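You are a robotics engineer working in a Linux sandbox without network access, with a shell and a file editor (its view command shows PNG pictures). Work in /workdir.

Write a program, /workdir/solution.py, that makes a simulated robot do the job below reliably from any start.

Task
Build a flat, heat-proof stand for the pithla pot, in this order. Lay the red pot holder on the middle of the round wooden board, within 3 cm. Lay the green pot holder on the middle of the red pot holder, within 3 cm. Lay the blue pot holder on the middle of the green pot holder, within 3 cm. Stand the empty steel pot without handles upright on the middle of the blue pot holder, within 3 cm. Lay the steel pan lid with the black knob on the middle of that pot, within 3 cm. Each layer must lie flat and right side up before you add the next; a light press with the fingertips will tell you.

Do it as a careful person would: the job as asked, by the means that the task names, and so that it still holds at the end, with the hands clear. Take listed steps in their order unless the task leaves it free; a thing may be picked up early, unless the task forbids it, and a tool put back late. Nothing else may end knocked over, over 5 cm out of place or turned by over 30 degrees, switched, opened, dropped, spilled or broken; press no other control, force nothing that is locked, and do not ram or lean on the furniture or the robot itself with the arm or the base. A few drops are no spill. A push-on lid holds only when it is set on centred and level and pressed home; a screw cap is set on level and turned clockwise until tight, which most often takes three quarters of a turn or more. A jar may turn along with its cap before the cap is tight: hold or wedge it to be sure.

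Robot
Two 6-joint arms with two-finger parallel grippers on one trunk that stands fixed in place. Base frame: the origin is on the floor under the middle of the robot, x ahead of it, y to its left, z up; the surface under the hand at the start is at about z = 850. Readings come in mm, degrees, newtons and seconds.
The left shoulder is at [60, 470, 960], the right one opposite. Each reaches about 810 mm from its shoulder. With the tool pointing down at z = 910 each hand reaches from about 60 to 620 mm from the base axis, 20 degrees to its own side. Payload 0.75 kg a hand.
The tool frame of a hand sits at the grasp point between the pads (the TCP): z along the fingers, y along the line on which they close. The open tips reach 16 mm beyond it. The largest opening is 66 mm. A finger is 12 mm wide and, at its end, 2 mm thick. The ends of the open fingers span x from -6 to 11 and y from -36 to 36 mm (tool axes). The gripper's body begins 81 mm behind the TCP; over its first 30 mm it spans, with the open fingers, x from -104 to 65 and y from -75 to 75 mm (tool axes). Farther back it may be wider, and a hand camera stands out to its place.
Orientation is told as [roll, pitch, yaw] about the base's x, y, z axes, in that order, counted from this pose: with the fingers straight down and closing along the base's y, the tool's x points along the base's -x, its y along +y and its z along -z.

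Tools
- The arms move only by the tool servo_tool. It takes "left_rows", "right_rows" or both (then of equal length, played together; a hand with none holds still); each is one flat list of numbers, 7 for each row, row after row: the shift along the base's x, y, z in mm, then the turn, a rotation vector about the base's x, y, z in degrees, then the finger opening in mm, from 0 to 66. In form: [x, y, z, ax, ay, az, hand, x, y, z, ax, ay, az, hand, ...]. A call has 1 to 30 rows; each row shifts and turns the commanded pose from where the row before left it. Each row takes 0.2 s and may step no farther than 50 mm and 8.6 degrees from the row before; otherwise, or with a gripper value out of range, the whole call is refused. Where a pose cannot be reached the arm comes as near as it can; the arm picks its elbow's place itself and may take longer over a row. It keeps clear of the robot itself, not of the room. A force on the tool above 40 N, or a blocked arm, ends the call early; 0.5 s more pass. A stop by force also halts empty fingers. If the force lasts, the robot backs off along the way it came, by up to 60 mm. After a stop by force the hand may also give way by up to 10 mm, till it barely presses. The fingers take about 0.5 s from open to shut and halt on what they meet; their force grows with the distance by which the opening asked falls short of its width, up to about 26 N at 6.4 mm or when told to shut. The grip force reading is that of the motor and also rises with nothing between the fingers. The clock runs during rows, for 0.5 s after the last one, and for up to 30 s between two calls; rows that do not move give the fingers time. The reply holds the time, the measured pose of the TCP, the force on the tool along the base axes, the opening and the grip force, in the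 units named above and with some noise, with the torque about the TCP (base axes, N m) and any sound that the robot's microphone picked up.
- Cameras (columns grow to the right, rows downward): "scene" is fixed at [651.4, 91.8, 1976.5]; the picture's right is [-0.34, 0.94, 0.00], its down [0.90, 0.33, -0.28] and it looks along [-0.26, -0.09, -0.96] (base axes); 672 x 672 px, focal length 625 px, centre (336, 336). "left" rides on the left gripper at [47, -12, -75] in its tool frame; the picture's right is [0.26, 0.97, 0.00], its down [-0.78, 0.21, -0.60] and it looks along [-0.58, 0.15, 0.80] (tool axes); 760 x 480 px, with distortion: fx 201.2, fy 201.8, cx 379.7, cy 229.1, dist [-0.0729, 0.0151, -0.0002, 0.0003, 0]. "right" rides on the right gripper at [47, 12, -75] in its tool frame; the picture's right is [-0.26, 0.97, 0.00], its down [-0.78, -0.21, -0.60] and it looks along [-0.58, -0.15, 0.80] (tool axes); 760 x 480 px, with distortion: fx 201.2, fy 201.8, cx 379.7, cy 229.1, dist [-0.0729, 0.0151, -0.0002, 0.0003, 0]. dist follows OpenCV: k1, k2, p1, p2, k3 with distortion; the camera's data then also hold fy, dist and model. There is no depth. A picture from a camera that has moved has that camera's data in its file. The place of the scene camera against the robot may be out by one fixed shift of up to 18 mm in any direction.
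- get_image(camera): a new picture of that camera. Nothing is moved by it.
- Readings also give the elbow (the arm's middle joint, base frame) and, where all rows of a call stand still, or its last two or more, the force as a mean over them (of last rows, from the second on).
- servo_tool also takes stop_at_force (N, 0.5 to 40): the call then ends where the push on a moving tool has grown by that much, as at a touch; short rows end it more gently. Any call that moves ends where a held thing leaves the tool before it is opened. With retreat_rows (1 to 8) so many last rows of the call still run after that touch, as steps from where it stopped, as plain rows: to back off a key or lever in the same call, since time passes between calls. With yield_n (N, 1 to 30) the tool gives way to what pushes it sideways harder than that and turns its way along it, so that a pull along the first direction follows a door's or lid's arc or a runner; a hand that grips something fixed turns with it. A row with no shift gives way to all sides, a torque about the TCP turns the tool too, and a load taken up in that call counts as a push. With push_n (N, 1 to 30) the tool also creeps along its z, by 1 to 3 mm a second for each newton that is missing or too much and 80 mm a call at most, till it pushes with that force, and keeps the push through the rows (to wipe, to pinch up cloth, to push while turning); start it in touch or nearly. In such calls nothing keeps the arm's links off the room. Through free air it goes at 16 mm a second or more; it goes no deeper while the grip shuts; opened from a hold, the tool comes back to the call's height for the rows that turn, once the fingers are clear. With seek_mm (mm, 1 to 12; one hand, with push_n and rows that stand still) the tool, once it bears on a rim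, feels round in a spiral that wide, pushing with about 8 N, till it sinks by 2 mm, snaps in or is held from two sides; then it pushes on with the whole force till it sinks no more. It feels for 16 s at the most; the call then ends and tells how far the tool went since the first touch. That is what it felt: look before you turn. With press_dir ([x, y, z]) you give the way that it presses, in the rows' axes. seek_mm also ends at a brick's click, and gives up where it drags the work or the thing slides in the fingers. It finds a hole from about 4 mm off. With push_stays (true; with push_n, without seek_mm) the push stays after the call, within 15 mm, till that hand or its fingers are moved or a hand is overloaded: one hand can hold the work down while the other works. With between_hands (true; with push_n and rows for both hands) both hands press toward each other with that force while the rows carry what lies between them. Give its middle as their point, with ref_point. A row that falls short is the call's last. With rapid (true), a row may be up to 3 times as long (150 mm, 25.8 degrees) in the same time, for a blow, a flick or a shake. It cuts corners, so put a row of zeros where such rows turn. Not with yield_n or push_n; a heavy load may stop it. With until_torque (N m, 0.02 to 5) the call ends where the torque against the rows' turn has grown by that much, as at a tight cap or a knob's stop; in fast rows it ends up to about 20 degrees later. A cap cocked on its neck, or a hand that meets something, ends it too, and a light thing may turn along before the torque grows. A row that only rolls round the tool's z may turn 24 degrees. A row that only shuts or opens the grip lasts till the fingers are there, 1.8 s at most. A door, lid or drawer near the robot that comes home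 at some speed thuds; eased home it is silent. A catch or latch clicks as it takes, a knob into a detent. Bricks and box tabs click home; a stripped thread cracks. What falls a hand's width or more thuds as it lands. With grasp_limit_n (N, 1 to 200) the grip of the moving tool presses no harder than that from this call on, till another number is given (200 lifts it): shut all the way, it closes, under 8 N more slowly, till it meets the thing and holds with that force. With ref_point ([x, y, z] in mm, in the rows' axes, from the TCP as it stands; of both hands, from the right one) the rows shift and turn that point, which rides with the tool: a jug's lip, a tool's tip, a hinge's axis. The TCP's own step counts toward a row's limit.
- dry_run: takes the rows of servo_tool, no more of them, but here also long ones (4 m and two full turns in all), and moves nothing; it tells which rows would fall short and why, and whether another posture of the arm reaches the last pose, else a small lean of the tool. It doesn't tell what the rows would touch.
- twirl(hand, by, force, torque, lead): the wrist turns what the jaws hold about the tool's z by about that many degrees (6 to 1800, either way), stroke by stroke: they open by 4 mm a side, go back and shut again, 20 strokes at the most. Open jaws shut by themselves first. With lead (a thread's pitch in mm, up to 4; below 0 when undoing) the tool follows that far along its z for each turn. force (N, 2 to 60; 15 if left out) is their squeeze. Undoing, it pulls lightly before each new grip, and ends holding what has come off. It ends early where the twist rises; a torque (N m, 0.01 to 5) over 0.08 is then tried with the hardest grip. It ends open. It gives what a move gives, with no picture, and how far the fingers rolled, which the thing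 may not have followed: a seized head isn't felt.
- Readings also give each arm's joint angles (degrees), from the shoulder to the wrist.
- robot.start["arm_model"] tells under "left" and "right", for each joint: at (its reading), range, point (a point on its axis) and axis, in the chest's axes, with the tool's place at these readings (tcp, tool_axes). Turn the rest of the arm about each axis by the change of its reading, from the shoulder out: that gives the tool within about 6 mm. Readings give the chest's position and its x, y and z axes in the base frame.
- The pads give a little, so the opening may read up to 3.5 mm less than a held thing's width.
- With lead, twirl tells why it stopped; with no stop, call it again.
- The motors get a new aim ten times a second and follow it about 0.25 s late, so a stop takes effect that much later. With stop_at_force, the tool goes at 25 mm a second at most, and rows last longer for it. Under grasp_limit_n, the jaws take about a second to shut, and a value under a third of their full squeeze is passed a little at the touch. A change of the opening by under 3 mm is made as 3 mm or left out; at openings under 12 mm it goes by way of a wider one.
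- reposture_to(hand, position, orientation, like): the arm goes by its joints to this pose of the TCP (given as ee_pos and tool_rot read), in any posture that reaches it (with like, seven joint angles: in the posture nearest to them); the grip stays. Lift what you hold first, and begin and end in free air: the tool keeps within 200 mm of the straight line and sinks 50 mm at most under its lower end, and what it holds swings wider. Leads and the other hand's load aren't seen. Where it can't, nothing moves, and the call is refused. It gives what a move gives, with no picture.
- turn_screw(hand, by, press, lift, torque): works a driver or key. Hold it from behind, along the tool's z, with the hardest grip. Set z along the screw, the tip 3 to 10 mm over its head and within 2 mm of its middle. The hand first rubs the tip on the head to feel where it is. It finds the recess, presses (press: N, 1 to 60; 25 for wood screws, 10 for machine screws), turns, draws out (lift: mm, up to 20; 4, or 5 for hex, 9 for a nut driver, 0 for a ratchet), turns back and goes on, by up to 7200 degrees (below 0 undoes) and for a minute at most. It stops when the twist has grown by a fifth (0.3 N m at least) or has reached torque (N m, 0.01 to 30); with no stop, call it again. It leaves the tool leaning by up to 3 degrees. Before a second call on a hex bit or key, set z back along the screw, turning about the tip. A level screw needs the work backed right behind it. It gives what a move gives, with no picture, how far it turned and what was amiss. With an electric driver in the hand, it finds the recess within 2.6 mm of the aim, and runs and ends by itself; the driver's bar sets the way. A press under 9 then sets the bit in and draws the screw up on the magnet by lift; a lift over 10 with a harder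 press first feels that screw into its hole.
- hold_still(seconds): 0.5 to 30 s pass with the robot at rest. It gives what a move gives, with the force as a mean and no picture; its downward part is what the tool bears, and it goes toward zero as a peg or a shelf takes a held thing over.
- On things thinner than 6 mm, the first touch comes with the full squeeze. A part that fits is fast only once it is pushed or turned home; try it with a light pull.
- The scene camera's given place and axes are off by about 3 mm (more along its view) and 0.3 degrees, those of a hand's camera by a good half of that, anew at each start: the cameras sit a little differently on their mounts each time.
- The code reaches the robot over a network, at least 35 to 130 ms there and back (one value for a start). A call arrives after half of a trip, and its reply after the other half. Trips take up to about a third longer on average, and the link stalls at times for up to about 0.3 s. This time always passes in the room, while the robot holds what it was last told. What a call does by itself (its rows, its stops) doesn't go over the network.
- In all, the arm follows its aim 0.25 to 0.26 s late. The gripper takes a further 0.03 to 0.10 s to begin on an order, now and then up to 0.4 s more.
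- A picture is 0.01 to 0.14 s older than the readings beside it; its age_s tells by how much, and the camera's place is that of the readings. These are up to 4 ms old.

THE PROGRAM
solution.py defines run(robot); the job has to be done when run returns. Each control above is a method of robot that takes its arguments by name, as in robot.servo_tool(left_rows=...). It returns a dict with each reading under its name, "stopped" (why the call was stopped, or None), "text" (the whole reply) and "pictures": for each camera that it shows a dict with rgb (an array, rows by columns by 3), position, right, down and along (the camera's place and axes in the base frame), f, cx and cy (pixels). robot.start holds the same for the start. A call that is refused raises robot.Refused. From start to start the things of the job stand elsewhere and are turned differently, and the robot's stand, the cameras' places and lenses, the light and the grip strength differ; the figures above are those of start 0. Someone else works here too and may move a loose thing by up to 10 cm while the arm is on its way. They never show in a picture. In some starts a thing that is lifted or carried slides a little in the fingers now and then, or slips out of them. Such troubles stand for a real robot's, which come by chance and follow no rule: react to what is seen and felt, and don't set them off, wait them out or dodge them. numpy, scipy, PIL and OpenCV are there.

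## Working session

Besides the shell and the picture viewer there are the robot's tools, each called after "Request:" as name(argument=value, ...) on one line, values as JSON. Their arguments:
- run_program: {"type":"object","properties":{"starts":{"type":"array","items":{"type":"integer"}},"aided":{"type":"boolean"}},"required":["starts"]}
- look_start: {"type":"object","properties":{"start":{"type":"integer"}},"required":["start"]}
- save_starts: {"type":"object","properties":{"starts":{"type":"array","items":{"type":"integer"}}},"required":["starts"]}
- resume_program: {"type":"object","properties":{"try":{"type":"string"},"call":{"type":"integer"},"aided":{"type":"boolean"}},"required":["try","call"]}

Start 0 reads:
clock: 0.0
left_ee_pos: [279.9, 77.8, 1063.4]
left_tool_rot: [0.6, 0.3, -0.1]
left_ft_force: [0.0, 0.4, -0.1]
left_ft_torque: [0.03, 0.02, 0.0]
left_opening: 65.9
left_grasp_force: 0.0
left_joint angles: [60.7, 19.1, 0.0, 63.5, 0.0, 98.1, 60.6]
left_elbow: [135.2, 334.9, 1224.0]
right_ee_pos: [291.8, -201.1, 1109.9]
right_tool_rot: [-0.5, 0.3, 0.1]
right_ft_force: [0.1, 0.7, 1.0]
right_ft_torque: [0.01, -0.01, 0.01]
right_opening: 65.9
right_grasp_force: 0.1
right_joint angles: [49.3, 0.3, 0.0, 80.1, 0.0, 100.2, 49.2]
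right_elbow: [100.2, -424.0, 1259.9]
chest position: [0.1, 0.1, 959.9]
chest axes: [[1.0, 0.0, 0.0], [0.0, 1.0, 0.0], [0.0, 0.0, 1.0]]
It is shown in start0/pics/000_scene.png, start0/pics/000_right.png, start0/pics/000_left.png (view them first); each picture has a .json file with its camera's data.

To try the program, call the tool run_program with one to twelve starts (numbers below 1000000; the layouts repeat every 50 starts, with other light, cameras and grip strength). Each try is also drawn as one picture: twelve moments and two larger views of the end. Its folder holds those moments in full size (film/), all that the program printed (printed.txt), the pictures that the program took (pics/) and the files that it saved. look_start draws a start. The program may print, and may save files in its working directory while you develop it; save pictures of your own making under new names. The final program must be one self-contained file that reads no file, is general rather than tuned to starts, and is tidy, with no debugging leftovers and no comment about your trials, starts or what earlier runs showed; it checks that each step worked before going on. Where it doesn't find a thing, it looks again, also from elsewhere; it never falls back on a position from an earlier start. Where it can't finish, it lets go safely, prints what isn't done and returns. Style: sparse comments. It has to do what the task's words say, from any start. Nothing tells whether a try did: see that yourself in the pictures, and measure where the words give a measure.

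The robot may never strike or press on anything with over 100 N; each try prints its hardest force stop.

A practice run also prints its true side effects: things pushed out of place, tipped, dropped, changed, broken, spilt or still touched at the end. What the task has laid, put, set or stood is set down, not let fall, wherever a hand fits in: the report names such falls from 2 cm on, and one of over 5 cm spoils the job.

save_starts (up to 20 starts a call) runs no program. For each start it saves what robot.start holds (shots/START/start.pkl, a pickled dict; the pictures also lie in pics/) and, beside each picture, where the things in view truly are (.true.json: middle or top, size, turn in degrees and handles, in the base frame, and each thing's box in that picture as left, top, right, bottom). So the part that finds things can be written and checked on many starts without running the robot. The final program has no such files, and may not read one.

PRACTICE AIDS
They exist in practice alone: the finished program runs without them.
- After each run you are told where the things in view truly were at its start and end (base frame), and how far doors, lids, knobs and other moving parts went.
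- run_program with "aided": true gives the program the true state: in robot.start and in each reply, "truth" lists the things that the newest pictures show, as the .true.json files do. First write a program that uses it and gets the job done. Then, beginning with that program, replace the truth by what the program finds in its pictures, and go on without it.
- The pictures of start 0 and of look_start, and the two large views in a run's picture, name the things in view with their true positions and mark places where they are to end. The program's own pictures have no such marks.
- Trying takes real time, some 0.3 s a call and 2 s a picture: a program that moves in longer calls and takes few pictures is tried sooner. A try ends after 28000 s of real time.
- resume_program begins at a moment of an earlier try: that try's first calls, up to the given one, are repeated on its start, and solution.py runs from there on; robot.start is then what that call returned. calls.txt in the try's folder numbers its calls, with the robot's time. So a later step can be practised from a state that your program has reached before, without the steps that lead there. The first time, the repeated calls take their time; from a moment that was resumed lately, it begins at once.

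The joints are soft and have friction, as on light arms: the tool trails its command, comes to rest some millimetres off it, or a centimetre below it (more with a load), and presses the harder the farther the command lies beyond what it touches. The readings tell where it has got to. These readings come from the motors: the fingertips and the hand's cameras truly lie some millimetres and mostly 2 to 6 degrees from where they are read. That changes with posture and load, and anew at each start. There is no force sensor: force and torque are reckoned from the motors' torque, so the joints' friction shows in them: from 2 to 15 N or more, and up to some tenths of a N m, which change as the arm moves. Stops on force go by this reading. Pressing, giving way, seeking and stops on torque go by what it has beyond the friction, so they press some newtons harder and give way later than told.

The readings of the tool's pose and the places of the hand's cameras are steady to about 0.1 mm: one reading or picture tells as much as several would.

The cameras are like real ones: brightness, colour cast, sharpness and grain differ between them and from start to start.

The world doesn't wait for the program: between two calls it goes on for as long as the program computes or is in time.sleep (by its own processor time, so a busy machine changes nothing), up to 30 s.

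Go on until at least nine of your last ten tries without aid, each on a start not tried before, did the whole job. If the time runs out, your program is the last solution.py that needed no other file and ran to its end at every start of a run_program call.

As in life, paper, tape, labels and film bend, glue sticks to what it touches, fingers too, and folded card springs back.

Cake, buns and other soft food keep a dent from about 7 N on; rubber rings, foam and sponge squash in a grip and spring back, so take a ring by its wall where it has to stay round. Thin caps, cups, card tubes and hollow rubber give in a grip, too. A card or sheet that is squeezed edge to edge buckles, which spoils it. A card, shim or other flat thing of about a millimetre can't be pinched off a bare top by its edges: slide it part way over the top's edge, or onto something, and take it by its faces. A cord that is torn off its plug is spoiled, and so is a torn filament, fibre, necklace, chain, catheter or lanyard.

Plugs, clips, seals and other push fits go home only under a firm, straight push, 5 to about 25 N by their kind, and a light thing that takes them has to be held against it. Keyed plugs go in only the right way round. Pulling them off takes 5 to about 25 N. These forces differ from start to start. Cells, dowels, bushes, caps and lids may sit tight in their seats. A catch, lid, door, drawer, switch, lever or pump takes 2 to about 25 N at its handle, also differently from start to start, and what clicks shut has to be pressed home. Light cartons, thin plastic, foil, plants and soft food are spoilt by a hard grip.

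```bash
cd /workdir; ls -laR . | head -50; cat start0/pics/*.json; nproc; python3 -c "import cv2, scipy, numpy; print(cv2.__version__, scipy.__version__, numpy.__version__)"
```

```text
.:
total 16
drwxr-xr-x  4 agent agent 4096 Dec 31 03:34 .
drwxr-xr-x 22 root  root  4096 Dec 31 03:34 ..
drwxr-xr-x  2 agent agent 4096 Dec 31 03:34 pics
drwxr-xr-x  3 agent agent 4096 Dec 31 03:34 start0

./pics:
total 8
drwxr-xr-x 2 agent agent 4096 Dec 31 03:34 .
drwxr-xr-x 4 agent agent 4096 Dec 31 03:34 ..

./start0:
total 12
drwxr-xr-x 3 agent agent 4096 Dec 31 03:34 .
drwxr-xr-x 4 agent agent 4096 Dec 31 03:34 ..
drwxr-xr-x 2 agent agent 4096 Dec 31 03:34 pics

./start0/pics:
total 1640
drwxr-xr-x 2 agent agent   4096 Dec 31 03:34 .
drwxr-xr-x 3 agent agent   4096 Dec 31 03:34 ..
-rw-r--r-- 1 agent agent    272 Jan  1  1970 000_left.json
-rw-r--r-- 1 agent agent 481979 Jan  1  1970 000_left.png
-rw-r--r-- 1 agent agent    274 Jan  1  1970 000_right.json
-rw-r--r-- 1 agent agent 462634 Jan  1  1970 000_right.png
-rw-r--r-- 1 agent agent    194 Jan  1  1970 000_scene.json
-rw-r--r-- 1 agent agent 710246 Jan  1  1970 000_scene.png
{"position": [233.0, 64.9, 1137.7], "right": [-0.255, 0.9669, 0.0093], "down": [0.7781, 0.1995, 0.5955], "along": [0.574, 0.1591, -0.8033], "f": 201.2, "cx": 379.7, "cy": 229.1, "fy": 201.8, "dist": [-0.0729, 0.0151, -0.0002, 0.0003, 0], "model": "radial", "age_s": 0.027}{"position": [245.2, -188.6, 1185.9], "right": [0.2548, 0.9669, -0.01], "down": [0.7785, -0.199, 0.5953], "along": [0.5737, -0.1596, -0.8034], "f": 201.2, "cx": 379.7, "cy": 229.1, "fy": 201.8, "dist": [-0.0729, 0.0151, -0.0002, 0.0003, 0], "model": "radial", "age_s": 0.03}{"position": [651.4, 91.8, 1976.5], "right": [-0.3443, 0.9389, 0.0], "down": [0.9026, 0.331, -0.2752], "along": [-0.2583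, -0.0947, -0.9614], "f": 625.0, "cx": 336.0, "cy": 336.0, "age_s": 0.089}2
4.12.0 1.16.1 2.3.5
```

View /workdir/start0/pics/000_scene.png

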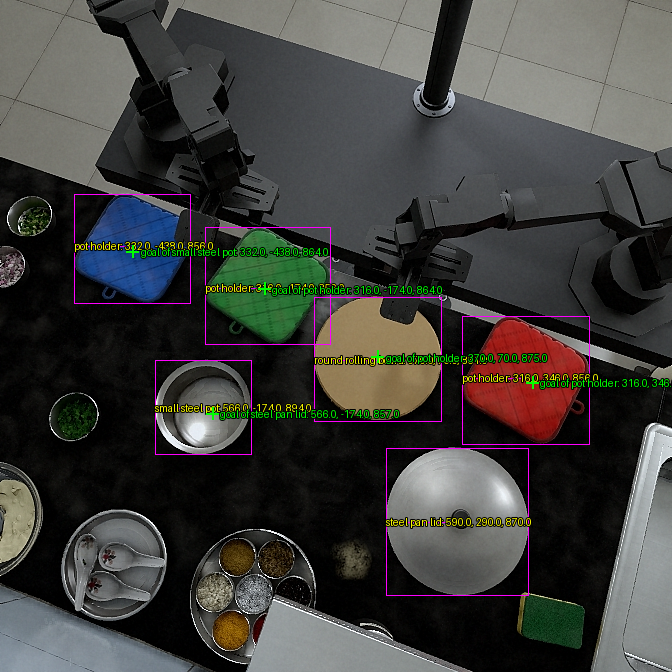

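View /workdir/start0/pics/000_right.png

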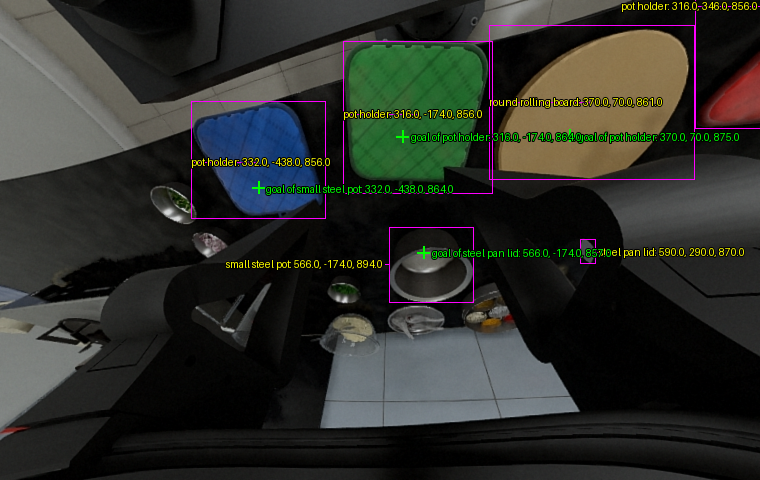

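View /workdir/start0/pics/000_left.png

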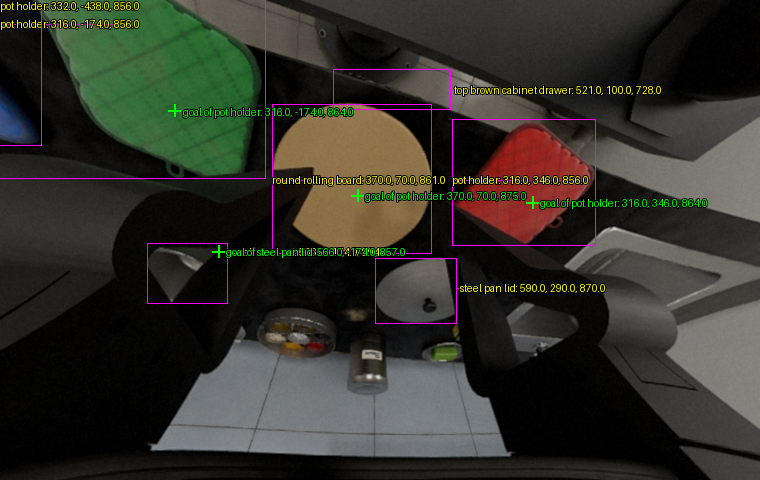

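Request:
save_starts(starts=[0,1,2,3,4,5,6,7,8,9,10,11,12,13,14,15,16,17,18,19])

```text
shots/0: start.pkl, pics/000_scene.true.json, pics/000_right.true.json, pics/000_left.true.json
shots/1: start.pkl, pics/000_scene.true.json, pics/000_right.true.json, pics/000_left.true.json
shots/2: start.pkl, pics/000_scene.true.json, pics/000_right.true.json, pics/000_left.true.json
shots/3: start.pkl, pics/000_scene.true.json, pics/000_right.true.json, pics/000_left.true.json
shots/4: start.pkl, pics/000_scene.true.json, pics/000_right.true.json, pics/000_left.true.json
shots/5: start.pkl, pics/000_scene.true.json, pics/000_right.true.json, pics/000_left.true.json
shots/6: start.pkl, pics/000_scene.true.json, pics/000_right.true.json, pics/000_left.true.json
shots/7: start.pkl, pics/000_scene.true.json, pics/000_right.true.json, pics/000_left.true.json
shots/8: start.pkl, pics/000_scene.true.json, pics/000_right.true.json, pics/000_left.true.json
shots/9: start.pkl, pics/000_scene.true.json, pics/000_right.true.json, pics/000_left.true.json
shots/10: start.pkl, pics/000_scene.true.json, pics/000_right.true.json, pics/000_left.true.json
shots/11: start.pkl, pics/000_scene.true.json, pics/000_right.true.json, pics/000_left.true.json
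shots/12: start.pkl, pics/000_scene.true.json, pics/000_right.true.json, pics/000_left.true.json
shots/13: start.pkl, pics/000_scene.true.json, pics/000_right.true.json, pics/000_left.true.json
shots/14: start.pkl, pics/000_scene.true.json, pics/000_right.true.json, pics/000_left.true.json
shots/15: start.pkl, pics/000_scene.true.json, pics/000_right.true.json, pics/000_left.true.json
shots/16: start.pkl, pics/000_scene.true.json, pics/000_right.true.json, pics/000_left.true.json
shots/17: start.pkl, pics/000_scene.true.json, pics/000_right.true.json, pics/000_left.true.json
shots/18: start.pkl, pics/000_scene.true.json, pics/000_right.true.json, pics/000_left.true.json
shots/19: start.pkl, pics/000_scene.true.json, pics/000_right.true.json, pics/000_left.true.json
```

```bash
cd /workdir; ls -R shots | head -40; cat shots/0/pics/*scene*.true.json
```

```text
shots:
0
1
10
11
12
13
14
15
16
17
18
19
2
3
4
5
6
7
8
9

shots/0:
pics
start.pkl

shots/0/pics:
000_left.json
000_left.png
000_left.true.json
000_right.json
000_right.png
000_right.true.json
000_scene.json
000_scene.png
000_scene.true.json

shots/1:
pics
start.pkl
{"time_s": 0.0, "things": [{"name": "pot holder", "centre": [316.0, 346.0, 856.0], "size": [182.0, 201.0, 12.0], "yaw": -11.0, "tilt": 0, "foot_top_z": [850.0, 862.0], "box": [462, 316, 589, 444]}, {"name": "round rolling board", "centre": [370.0, 70.0, 861.0], "size": [230.0, 230.0, 22.0], "yaw": -90.0, "tilt": 0, "foot_top_z": [850.0, 872.0], "box": [314, 297, 441, 421]}, {"name": "pot holder", "centre": [316.0, -174.0, 856.0], "size": [182.0, 201.0, 12.0], "yaw": -103.0, "tilt": 0, "foot_top_z": [850.0, 862.0], "box": [205, 227, 330, 344]}, {"name": "pot holder", "centre": [332.0, -438.0, 856.0], "size": [182.0, 201.0, 12.0], "yaw": -95.0, "tilt": 0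, "foot_top_z": [850.0, 862.0], "box": [74, 194, 190, 303]}, {"name": "small steel pot", "centre": [566.0, -174.0, 894.0], "size": [158.0, 158.0, 88.0], "yaw": -108.0, "tilt": 0, "foot_top_z": [850.0, 938.0], "box": [155, 360, 251, 454]}, {"name": "steel pan lid", "centre": [590.0, 290.0, 870.0], "size": [242.0, 242.0, 40.0], "yaw": -90.0, "tilt": 0, "foot_top_z": [850.0, 889.0], "handles": [[590.0, 290.0, 884.0]], "box": [386, 448, 528, 595]}, {"name": "top brown cabinet drawer", "centre": [521.0, 100.0, 728.0], "handles": [[231.0, 100.0, 747.0]], "moves": "slides", "axis": [-1.0, 0.0, 0.0], "now": 0.0, "shut_open": [0.0, 575.0]}]}
```

Request:
save_starts(starts=[20,21,22,23,24,25,26,27,28,29,30,31,32,33,34,35,36,37,38,39])

```text
shots/20: start.pkl, pics/000_scene.true.json, pics/000_right.true.json, pics/000_left.true.json
shots/21: start.pkl, pics/000_scene.true.json, pics/000_right.true.json, pics/000_left.true.json
shots/22: start.pkl, pics/000_scene.true.json, pics/000_right.true.json, pics/000_left.true.json
shots/23: start.pkl, pics/000_scene.true.json, pics/000_right.true.json, pics/000_left.true.json
shots/24: start.pkl, pics/000_scene.true.json, pics/000_right.true.json, pics/000_left.true.json
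shots/25: start.pkl, pics/000_scene.true.json, pics/000_right.true.json, pics/000_left.true.json
shots/26: start.pkl, pics/000_scene.true.json, pics/000_right.true.json, pics/000_left.true.json
shots/27: start.pkl, pics/000_scene.true.json, pics/000_right.true.json, pics/000_left.true.json
shots/28: start.pkl, pics/000_scene.true.json, pics/000_right.true.json, pics/000_left.true.json
shots/29: start.pkl, pics/000_scene.true.json, pics/000_right.true.json, pics/000_left.true.json
shots/30: start.pkl, pics/000_scene.true.json, pics/000_right.true.json, pics/000_left.true.json
shots/31: start.pkl, pics/000_scene.true.json, pics/000_right.true.json, pics/000_left.true.json
shots/32: start.pkl, pics/000_scene.true.json, pics/000_right.true.json, pics/000_left.true.json
shots/33: start.pkl, pics/000_scene.true.json, pics/000_right.true.json, pics/000_left.true.json
shots/34: start.pkl, pics/000_scene.true.json, pics/000_right.true.json, pics/000_left.true.json
shots/35: start.pkl, pics/000_scene.true.json, pics/000_right.true.json, pics/000_left.true.json
shots/36: start.pkl, pics/000_scene.true.json, pics/000_right.true.json, pics/000_left.true.json
shots/37: start.pkl, pics/000_scene.true.json, pics/000_right.true.json, pics/000_left.true.json
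shots/38: start.pkl, pics/000_scene.true.json, pics/000_right.true.json, pics/000_left.true.json
shots/39: start.pkl, pics/000_scene.true.json, pics/000_right.true.json, pics/000_left.true.json
```

```bash
cd /workdir; cat > show.py <<'E'
import json,pickle,sys,numpy as np
from PIL import Image
for s in range(20):
    t=json.load(open(f'shots/{s}/pics/000_scene.true.json'))
    c=json.load(open(f'shots/{s}/pics/000_scene.json'))
    print(s,c['position'],c['along'],c['f'])
    for th in t['things']:
        print('   ',th['name'],th['centre'],th.get('size'),th.get('yaw'),th.get('foot_top_z'),th.get('handles',''))
d=pickle.load(open('shots/0/start.pkl','rb'))
for k,v in d.items():
    if k!='pictures': print(k,v)
for k,v in d['pictures'].items(): print(k,{a:(b if a!='rgb' else b.shape) for a,b in v.items()})
W=Image.new('RGB',(672*3,672*2))
for i in range(6):
    W.paste(Image.open(f'shots/{i}/pics/000_scene.png'),(672*(i%3),672*(i//3)))
W.save('pics/m0.png')
E
python3 show.py
```

```text
0 [651.4, 91.8, 1976.5] [-0.2583, -0.0947, -0.9614] 625.0
    pot holder [316.0, 346.0, 856.0] [182.0, 201.0, 12.0] -11.0 [850.0, 862.0] 
    round rolling board [370.0, 70.0, 861.0] [230.0, 230.0, 22.0] -90.0 [850.0, 872.0] 
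    pot holder [316.0, -174.0, 856.0] [182.0, 201.0, 12.0] -103.0 [850.0, 862.0] 
    pot holder [332.0, -438.0, 856.0] [182.0, 201.0, 12.0] -95.0 [850.0, 862.0] 
    small steel pot [566.0, -174.0, 894.0] [158.0, 158.0, 88.0] -108.0 [850.0, 938.0] 
    steel pan lid [590.0, 290.0, 870.0] [242.0, 242.0, 40.0] -90.0 [850.0, 889.0] [[590.0, 290.0, 884.0]]
    top brown cabinet drawer [521.0, 100.0, 728.0] None None None [[231.0, 100.0, 747.0]]
1 [818.6, 48.9, 2306.7] [-0.3, -0.0067, -0.9539] 817.8
    pot holder [318.0, 433.0, 856.0] [182.0, 201.0, 12.0] -165.0 [850.0, 862.0] 
    round rolling board [370.0, 170.0, 861.0] [230.0, 230.0, 22.0] -90.0 [850.0, 872.0] 
    pot holder [376.0, -73.0, 856.0] [182.0, 201.0, 12.0] 170.0 [850.0, 862.0] 
    pot holder [360.0, -352.0, 856.0] [182.0, 201.0, 12.0] -1.0 [850.0, 862.0] 
    small steel pot [602.0, -148.0, 894.0] [158.0, 158.0, 88.0] -83.0 [850.0, 938.0] 
    steel pan lid [590.0, 390.0, 870.0] [242.0, 242.0, 40.0] -90.0 [850.0, 889.0] [[590.0, 390.0, 884.0]]
    top brown cabinet drawer [521.0, 200.0, 728.0] None None None [[231.0, 200.0, 747.0]]
2 [498.1, -16.6, 2005.6] [-0.1103, -0.0065, -0.9939] 574.5
    pot holder [336.0, 391.0, 856.0] [182.0, 201.0, 12.0] -11.0 [850.0, 862.0] 
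    round rolling board [370.0, 70.0, 861.0] [230.0, 230.0, 22.0] -90.0 [850.0, 872.0] 
    pot holder [325.0, -176.0, 856.0] [182.0, 201.0, 12.0] -96.0 [850.0, 862.0] 
    pot holder [312.0, -397.0, 856.0] [182.0, 201.0, 12.0] -90.0 [850.0, 862.0] 
    small steel pot [598.0, -125.0, 894.0] [158.0, 158.0, 88.0] 175.0 [850.0, 938.0] 
    steel pan lid [590.0, 290.0, 870.0] [242.0, 242.0, 40.0] -90.0 [850.0, 889.0] [[590.0, 290.0, 884.0]]
    top brown cabinet drawer [521.0, 100.0, 728.0] None None None [[231.0, 100.0, 747.0]]
3 [476.8, -180.6, 2326.1] [-0.0814, 0.1617, -0.9835] 780.8
    pot holder [353.0, 475.0, 856.0] [182.0, 201.0, 12.0] -178.0 [850.0, 862.0] 
    round rolling board [370.0, 220.0, 861.0] [230.0, 230.0, 22.0] -90.0 [850.0, 872.0] 
    pot holder [308.0, -28.0, 856.0] [182.0, 201.0, 12.0] 87.0 [850.0, 862.0] 
    pot holder [419.0, -305.0, 856.0] [182.0, 201.0, 12.0] 4.0 [850.0, 862.0] 
    small steel pot [617.0, 96.0, 894.0] [158.0, 158.0, 88.0] -2.0 [850.0, 938.0] 
    steel pan lid [590.0, 440.0, 870.0] [242.0, 242.0, 40.0] -90.0 [850.0, 889.0] [[590.0, 440.0, 884.0]]
    top brown cabinet drawer [521.0, 250.0, 728.0] None None None [[231.0, 250.0, 747.0]]
4 [570.6, -262.4, 1971.1] [-0.1801, 0.2673, -0.9466] 583.4
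    pot holder [330.0, 421.0, 856.0] [182.0, 201.0, 12.0] -18.0 [850.0, 862.0] 
    round rolling board [370.0, 120.0, 861.0] [230.0, 230.0, 22.0] -90.0 [850.0, 872.0] 
    pot holder [350.0, -120.0, 856.0] [182.0, 201.0, 12.0] -90.0 [850.0, 862.0] 
    pot holder [321.0, -364.0, 856.0] [182.0, 201.0, 12.0] -179.0 [850.0, 862.0] 
    small steel pot [639.0, -176.0, 894.0] [158.0, 158.0, 88.0] 28.0 [850.0, 938.0] 
    steel pan lid [590.0, 340.0, 870.0] [242.0, 242.0, 40.0] -90.0 [850.0, 889.0] [[590.0, 340.0, 884.0]]
    top brown cabinet drawer [521.0, 150.0, 728.0] None None None [[231.0, 150.0, 747.0]]
5 [388.0, 102.6, 2036.0] [-0.0217, -0.0445, -0.9988] 619.3
    pot holder [336.0, 423.0, 856.0] [182.0, 201.0, 12.0] -19.0 [850.0, 862.0] 
    round rolling board [370.0, 120.0, 861.0] [230.0, 230.0, 22.0] -90.0 [850.0, 872.0] 
    pot holder [350.0, -120.0, 856.0] [182.0, 201.0, 12.0] -90.0 [850.0, 862.0] 
    pot holder [370.0, -386.0, 856.0] [182.0, 201.0, 12.0] 93.0 [850.0, 862.0] 
    small steel pot [623.0, -179.0, 894.0] [158.0, 158.0, 88.0] -115.0 [850.0, 938.0] 
    steel pan lid [590.0, 340.0, 870.0] [242.0, 242.0, 40.0] -90.0 [850.0, 889.0] [[590.0, 340.0, 884.0]]
    top brown cabinet drawer [521.0, 150.0, 728.0] None None None [[231.0, 150.0, 747.0]]
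    chopped coriander bowl [655.0, -340.0, 868.0] [84.0, 84.0, 37.0] -90.0 [850.0, 887.0] 
6 [646.8, -106.4, 1945.2] [-0.3001, 0.1214, -0.9462] 666.6
    pot holder [313.0, 393.0, 856.0] [182.0, 201.0, 12.0] -82.0 [850.0, 862.0] 
    round rolling board [370.0, 120.0, 861.0] [230.0, 230.0, 22.0] -90.0 [850.0, 872.0] 
    pot holder [350.0, -120.0, 856.0] [182.0, 201.0, 12.0] -90.0 [850.0, 862.0] 
    pot holder [350.0, -340.0, 856.0] [182.0, 201.0, 12.0] -90.0 [850.0, 862.0] 
    small steel pot [605.0, -55.0, 894.0] [158.0, 158.0, 88.0] -84.0 [850.0, 938.0] 
    steel pan lid [590.0, 340.0, 870.0] [242.0, 242.0, 40.0] -90.0 [850.0, 889.0] [[590.0, 340.0, 884.0]]
    top brown cabinet drawer [521.0, 150.0, 728.0] None None None [[231.0, 150.0, 747.0]]
7 [641.1, 224.5, 1982.0] [-0.2714, -0.1663, -0.948] 620.9
    pot holder [319.0, 420.0, 856.0] [182.0, 201.0, 12.0] -106.0 [850.0, 862.0] 
    round rolling board [370.0, 120.0, 861.0] [230.0, 230.0, 22.0] -90.0 [850.0, 872.0] 
    pot holder [350.0, -120.0, 856.0] [182.0, 201.0, 12.0] -90.0 [850.0, 862.0] 
    pot holder [397.0, -379.0, 856.0] [182.0, 201.0, 12.0] 89.0 [850.0, 862.0] 
    small steel pot [626.0, -157.0, 894.0] [158.0, 158.0, 88.0] 113.0 [850.0, 938.0] 
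    steel pan lid [590.0, 340.0, 870.0] [242.0, 242.0, 40.0] -90.0 [850.0, 889.0] [[590.0, 340.0, 884.0]]
    top brown cabinet drawer [521.0, 150.0, 728.0] None None None [[231.0, 150.0, 747.0]]
8 [577.1, 75.0, 2010.7] [-0.2052, -0.0387, -0.9779] 554.8
    pot holder [388.0, 393.0, 856.0] [182.0, 201.0, 12.0] 99.0 [850.0, 862.0] 
    round rolling board [420.0, 120.0, 861.0] [230.0, 230.0, 22.0] -90.0 [850.0, 872.0] 
    pot holder [395.0, -176.0, 856.0] [182.0, 201.0, 12.0] 0.0 [850.0, 862.0] 
    pot holder [368.0, -408.0, 856.0] [182.0, 201.0, 12.0] 3.0 [850.0, 862.0] 
    small steel pot [646.0, -166.0, 894.0] [158.0, 158.0, 88.0] -60.0 [850.0, 938.0] 
    steel pan lid [640.0, 340.0, 870.0] [242.0, 242.0, 40.0] -90.0 [850.0, 889.0] [[640.0, 340.0, 884.0]]
9 [767.4, 59.0, 1907.9] [-0.3371, -0.035, -0.9408] 660.7
    pot holder [346.0, 357.0, 856.0] [182.0, 201.0, 12.0] 2.0 [850.0, 862.0] 
    round rolling board [420.0, 120.0, 861.0] [230.0, 230.0, 22.0] -90.0 [850.0, 872.0] 
    pot holder [363.0, -110.0, 856.0] [182.0, 201.0, 12.0] -92.0 [850.0, 862.0] 
    pot holder [371.0, -328.0, 856.0] [182.0, 201.0, 12.0] 95.0 [850.0, 862.0] 
    small steel pot [665.0, -120.0, 894.0] [158.0, 158.0, 88.0] 94.0 [850.0, 938.0] 
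    steel pan lid [640.0, 340.0, 870.0] [242.0, 242.0, 40.0] -90.0 [850.0, 889.0] [[640.0, 340.0, 884.0]]
    top brown cabinet drawer [571.0, 150.0, 728.0] None None None [[281.0, 150.0, 747.0]]
10 [739.6, 89.9, 1932.3] [-0.3341, -0.1137, -0.9356] 615.5
    pot holder [312.0, 328.0, 856.0] [182.0, 201.0, 12.0] -171.0 [850.0, 862.0] 
    round rolling board [370.0, 20.0, 861.0] [230.0, 230.0, 22.0] -90.0 [850.0, 872.0] 
    pot holder [350.0, -220.0, 856.0] [182.0, 201.0, 12.0] -90.0 [850.0, 862.0] 
    pot holder [403.0, -430.0, 856.0] [182.0, 201.0, 12.0] -87.0 [850.0, 862.0] 
    small steel pot [593.0, -135.0, 894.0] [158.0, 158.0, 88.0] -8.0 [850.0, 938.0] 
    steel pan lid [590.0, 240.0, 870.0] [242.0, 242.0, 40.0] -90.0 [850.0, 889.0] [[590.0, 240.0, 884.0]]
    chopped coriander bowl [655.0, -440.0, 868.0] [84.0, 84.0, 37.0] -90.0 [850.0, 887.0] 
    top brown cabinet drawer [521.0, 50.0, 728.0] None None None [[231.0, 50.0, 747.0]]
11 [539.9, 111.4, 1981.8] [-0.1441, -0.0133, -0.9895] 645.6
    pot holder [356.0, 436.0, 856.0] [182.0, 201.0, 12.0] -109.0 [850.0, 862.0] 
    round rolling board [370.0, 170.0, 861.0] [230.0, 230.0, 22.0] -90.0 [850.0, 872.0] 
    pot holder [350.0, -70.0, 856.0] [182.0, 201.0, 12.0] -90.0 [850.0, 862.0] 
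    pot holder [326.0, -273.0, 856.0] [182.0, 201.0, 12.0] 87.0 [850.0, 862.0] 
    small steel pot [560.0, -135.0, 894.0] [158.0, 158.0, 88.0] 7.0 [850.0, 938.0] 
    steel pan lid [624.0, 371.0, 870.0] [242.0, 242.0, 40.0] 179.0 [850.0, 889.0] [[624.0, 371.0, 884.0]]
    top brown cabinet drawer [521.0, 200.0, 728.0] None None None [[231.0, 200.0, 747.0]]
12 [530.9, -87.2, 2057.3] [-0.1873, 0.0244, -0.982] 482.9
    pot holder [314.0, 480.0, 856.0] [182.0, 201.0, 12.0] -103.0 [850.0, 862.0] 
    round rolling board [370.0, 120.0, 861.0] [230.0, 230.0, 22.0] -90.0 [850.0, 872.0] 
    pot holder [350.0, -120.0, 856.0] [182.0, 201.0, 12.0] -90.0 [850.0, 862.0] 
    pot holder [403.0, -422.0, 856.0] [182.0, 201.0, 12.0] 94.0 [850.0, 862.0] 
    small steel pot [571.0, -163.0, 894.0] [158.0, 158.0, 88.0] -156.0 [850.0, 938.0] 
    steel pan lid [590.0, 340.0, 870.0] [242.0, 242.0, 40.0] -90.0 [850.0, 889.0] [[590.0, 340.0, 884.0]]
    top brown cabinet drawer [521.0, 150.0, 728.0] None None None [[231.0, 150.0, 747.0]]
13 [631.9, 284.7, 1958.6] [-0.2789, -0.2201, -0.9348] 654.4
    pot holder [327.0, 417.0, 856.0] [182.0, 201.0, 12.0] -168.0 [850.0, 862.0] 
    round rolling board [370.0, 120.0, 861.0] [230.0, 230.0, 22.0] -90.0 [850.0, 872.0] 
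    pot holder [319.0, -121.0, 856.0] [182.0, 201.0, 12.0] -6.0 [850.0, 862.0] 
    pot holder [403.0, -359.0, 856.0] [182.0, 201.0, 12.0] 5.0 [850.0, 862.0] 
    small steel pot [583.0, -79.0, 894.0] [158.0, 158.0, 88.0] 95.0 [850.0, 938.0] 
    steel pan lid [590.0, 340.0, 870.0] [242.0, 242.0, 40.0] -90.0 [850.0, 889.0] [[590.0, 340.0, 884.0]]
    top brown cabinet drawer [521.0, 150.0, 728.0] None None None [[231.0, 150.0, 747.0]]
14 [736.1, -186.7, 2303.0] [-0.2097, 0.0928, -0.9734] 799.1
    pot holder [379.0, 368.0, 856.0] [182.0, 201.0, 12.0] -98.0 [850.0, 862.0] 
    round rolling board [420.0, 120.0, 861.0] [230.0, 230.0, 22.0] -90.0 [850.0, 872.0] 
    pot holder [400.0, -138.0, 856.0] [182.0, 201.0, 12.0] -168.0 [850.0, 862.0] 
    pot holder [390.0, -380.0, 856.0] [182.0, 201.0, 12.0] -180.0 [850.0, 862.0] 
    small steel pot [617.0, -186.0, 894.0] [158.0, 158.0, 88.0] -5.0 [850.0, 938.0] 
    steel pan lid [640.0, 340.0, 870.0] [242.0, 242.0, 40.0] -90.0 [850.0, 889.0] [[640.0, 340.0, 884.0]]
    top brown cabinet drawer [571.0, 150.0, 728.0] None None None [[281.0, 150.0, 747.0]]
15 [423.1, -164.1, 2016.9] [-0.055, 0.1205, -0.9912] 573.7
    pot holder [351.0, 420.0, 856.0] [182.0, 201.0, 12.0] 87.0 [850.0, 862.0] 
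    round rolling board [370.0, 120.0, 861.0] [230.0, 230.0, 22.0] -90.0 [850.0, 872.0] 
    pot holder [322.0, -146.0, 856.0] [182.0, 201.0, 12.0] -14.0 [850.0, 862.0] 
    pot holder [437.0, -421.0, 856.0] [182.0, 201.0, 12.0] -1.0 [850.0, 862.0] 
    small steel pot [602.0, -116.0, 894.0] [158.0, 158.0, 88.0] -9.0 [850.0, 938.0] 
    steel pan lid [590.0, 340.0, 870.0] [242.0, 242.0, 40.0] -90.0 [850.0, 889.0] [[590.0, 340.0, 884.0]]
    top brown cabinet drawer [521.0, 150.0, 728.0] None None None [[231.0, 150.0, 747.0]]
16 [592.0, 61.9, 2006.7] [-0.1351, -0.0072, -0.9908] 545.5
    pot holder [404.0, 484.0, 856.0] [182.0, 201.0, 12.0] 91.0 [850.0, 862.0] 
    round rolling board [369.0, 127.0, 861.0] [230.0, 230.0, 22.0] -89.0 [850.0, 872.0] 
    pot holder [400.0, -120.0, 856.0] [182.0, 201.0, 12.0] -90.0 [850.0, 862.0] 
    pot holder [420.0, -319.0, 856.0] [182.0, 201.0, 12.0] -92.0 [850.0, 862.0] 
    small steel pot [708.0, -156.0, 894.0] [158.0, 158.0, 88.0] 99.0 [850.0, 938.0] 
    steel pan lid [640.0, 340.0, 870.0] [242.0, 242.0, 40.0] -90.0 [850.0, 889.0] [[640.0, 340.0, 884.0]]
    top brown cabinet drawer [571.0, 150.0, 728.0] None None None [[281.0, 150.0, 747.0]]
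17 [554.0, 107.1, 1967.9] [-0.1725, -0.0573, -0.9833] 655.6
    pot holder [327.0, 367.0, 856.0] [182.0, 201.0, 12.0] -13.0 [850.0, 862.0] 
    round rolling board [370.0, 120.0, 861.0] [230.0, 230.0, 22.0] -90.0 [850.0, 872.0] 
    pot holder [350.0, -120.0, 856.0] [182.0, 201.0, 12.0] -90.0 [850.0, 862.0] 
    pot holder [335.0, -337.0, 856.0] [182.0, 201.0, 12.0] -92.0 [850.0, 862.0] 
    small steel pot [554.0, -198.0, 894.0] [158.0, 158.0, 88.0] 1.0 [850.0, 938.0] 
    steel pan lid [590.0, 340.0, 870.0] [242.0, 242.0, 40.0] -90.0 [850.0, 889.0] [[590.0, 340.0, 884.0]]
    top brown cabinet drawer [521.0, 150.0, 728.0] None None None [[231.0, 150.0, 747.0]]
18 [550.9, -248.6, 1895.4] [-0.175, 0.2969, -0.9387] 617.8
    pot holder [351.0, 421.0, 856.0] [182.0, 201.0, 12.0] -3.0 [850.0, 862.0] 
    round rolling board [318.0, 176.0, 861.0] [230.0, 230.0, 22.0] -88.0 [850.0, 872.0] 
    pot holder [350.0, -70.0, 856.0] [182.0, 201.0, 12.0] -90.0 [850.0, 862.0] 
    pot holder [368.0, -279.0, 856.0] [182.0, 201.0, 12.0] 90.0 [850.0, 862.0] 
    small steel pot [557.0, -77.0, 894.0] [158.0, 158.0, 88.0] -176.0 [850.0, 938.0] 
    steel pan lid [590.0, 390.0, 870.0] [242.0, 242.0, 40.0] -90.0 [850.0, 889.0] [[590.0, 390.0, 884.0]]
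    top brown cabinet drawer [521.0, 200.0, 728.0] None None None [[231.0, 200.0, 747.0]]
19 [451.5, 232.5, 2042.9] [-0.1687, -0.1693, -0.971] 592.0
    pot holder [320.0, 452.0, 856.0] [182.0, 201.0, 12.0] 167.0 [850.0, 862.0] 
    round rolling board [370.0, 70.0, 861.0] [230.0, 230.0, 22.0] -90.0 [850.0, 872.0] 
    pot holder [365.0, -168.0, 856.0] [182.0, 201.0, 12.0] -96.0 [850.0, 862.0] 
    pot holder [422.0, -424.0, 856.0] [182.0, 201.0, 12.0] 1.0 [850.0, 862.0] 
    small steel pot [602.0, -121.0, 894.0] [158.0, 158.0, 88.0] -86.0 [850.0, 938.0] 
    steel pan lid [590.0, 290.0, 870.0] [242.0, 242.0, 40.0] -90.0 [850.0, 889.0] [[590.0, 290.0, 884.0]]
    top brown cabinet drawer [521.0, 100.0, 728.0] None None None [[231.0, 100.0, 747.0]]
stopped None
text clock: 0.0
left_ee_pos: [279.9, 77.8, 1063.4]
left_tool_rot: [0.6, 0.3, -0.1]
left_ft_force: [0.0, 0.4, -0.1]
left_ft_torque: [0.03, 0.02, 0.0]
left_opening: 65.9
left_grasp_force: 0.0
left_joint angles: [60.7, 19.1, 0.0, 63.5, 0.0, 98.1, 60.6]
left_elbow: [135.2, 334.9, 1224.0]
right_ee_pos: [291.8, -201.1, 1109.9]
right_tool_rot: [-0.5, 0.3, 0.1]
right_ft_force: [0.1, 0.7, 1.0]
right_ft_torque: [0.01, -0.01, 0.01]
right_opening: 65.9
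right_grasp_force: 0.1
right_joint angles: [49.3, 0.3, 0.0, 80.1, 0.0, 100.2, 49.2]
right_elbow: [100.2, -424.0, 1259.9]
chest position: [0.1, 0.1, 959.9]
chest axes: [[1.0, 0.0, 0.0], [0.0, 1.0, 0.0], [0.0, 0.0, 1.0]]
clock 0.0
left_ee_pos [279.9, 77.8, 1063.4]
left_tool_rot [0.6, 0.3, -0.1]
left_ft_force [0.0, 0.4, -0.1]
left_ft_torque [0.03, 0.02, 0.0]
left_opening 65.9
left_grasp_force 0.0
left_joint angles [60.7, 19.1, 0.0, 63.5, 0.0, 98.1, 60.6]
left_elbow [135.2, 334.9, 1224.0]
right_ee_pos [291.8, -201.1, 1109.9]
right_tool_rot [-0.5, 0.3, 0.1]
right_ft_force [0.1, 0.7, 1.0]
right_ft_torque [0.01, -0.01, 0.01]
right_opening 65.9
right_grasp_force 0.1
right_joint angles [49.3, 0.3, 0.0, 80.1, 0.0, 100.2, 49.2]
right_elbow [100.2, -424.0, 1259.9]
chest position [0.1, 0.1, 959.9]
chest axes [[1.0, 0.0, 0.0], [0.0, 1.0, 0.0], [0.0, 0.0, 1.0]]
arm_model {'left': {'at': [60.75, 19.05, 0.0, 63.45, -0.02, 98.14, 60.63], 'range': [[-175.0, 175.0], [-104.0, 70.0], [0.0, 0.0], [2.0, 178.0], [-175.0, 175.0], [-105.0, 126.0], [-175.0, 175.0]], 'point': [[60.0, 470.0, -48.1], [60.0, 470.0, 0.0], [60.0, 470.0, 0.0], [135.4, 335.4, 264.1], [232.3, 162.4, 290.2], [280.7, 75.9, 303.3], [280.2, 77.0, 198.5]], 'axis': [[0.0, 0.0, -1.0], [0.8725, 0.4887, 0.0], [0.0, 0.0, 0.0], [0.8725, 0.4887, 0.0], [-0.4845, 0.865, -0.1305], [0.8725, 0.4887, 0.0003], [0.0053, -0.01, 0.9999]], 'slides': [False, False, False, False, False, False, False], 'tcp': [279.7, 77.9, 103.5], 'tool_axes': [[-1.0, 0.0011, 0.0045], [0.0012, 1.0, 0.01], [-0.0045, 0.01, -0.9999]]}, 'right': {'at': [49.27, 0.31, 0.0, 80.07, -0.04, 100.19, 49.15], 'range': [[-175.0, 175.0], [-104.0, 70.0], [0.0, 0.0], [2.0, 178.0], [-175.0, 175.0], [-105.0, 126.0], [-175.0, 175.0]], 'point': [[60.0, -470.0, -48.0], [60.0, -470.0, 0.0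], [60.0, -470.0, 0.0], [99.9, -423.7, 299.7], [228.6, -274.2, 333.1], [292.9, -199.5, 349.8], [292.3, -200.3, 245.1]], 'axis': [[0.0, 0.0, 1.0], [-0.7578, 0.6525, 0.0], [0.0, 0.0, 0.0], [-0.7578, 0.6525, 0.0], [0.6433, 0.7471, 0.1672], [-0.7577, 0.6526, -0.0007], [-0.0059, -0.0079, -1.0]], 'slides': [False, False, False, False, False, False, False], 'tcp': [291.8, -201.1, 150.1], 'tool_axes': [[-1.0, -0.0011, 0.0051], [-0.0011, 1.0, -0.0079], [-0.0051, -0.0079, -1.0]]}}
scene {'position': array([ 651.4,   91.8, 1976.5]), 'right': array([-0.3443,  0.9389,  0.    ]), 'down': array([ 0.9026,  0.331 , -0.2752]), 'along': array([-0.2583, -0.0947, -0.9614]), 'f': 625.0, 'cx': 336.0, 'cy': 336.0, 'age_s': 0.089, 'rgb': (672, 672, 3)}
right {'position': array([ 245.2, -188.6, 1185.9]), 'right': array([ 0.2548,  0.9669, -0.01  ]), 'down': array([ 0.7785, -0.199 ,  0.5953]), 'along': array([ 0.5737, -0.1596, -0.8034]), 'f': 201.2, 'cx': 379.7, 'cy': 229.1, 'fy': 201.8, 'dist': array([-0.0729,  0.0151, -0.0002,  0.0003,  0.    ]), 'model': 'radial', 'age_s': 0.03, 'rgb': (480, 760, 3)}
left {'position': array([ 233. ,   64.9, 1137.7]), 'right': array([-0.255 ,  0.9669,  0.0093]), 'down': array([0.7781, 0.1995, 0.5955]), 'along': array([ 0.574 ,  0.1591, -0.8033]), 'f': 201.2, 'cx': 379.7, 'cy': 229.1, 'fy': 201.8, 'dist': array([-0.0729,  0.0151, -0.0002,  0.0003,  0.    ]), 'model': 'radial', 'age_s': 0.027, 'rgb': (480, 760, 3)}
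```

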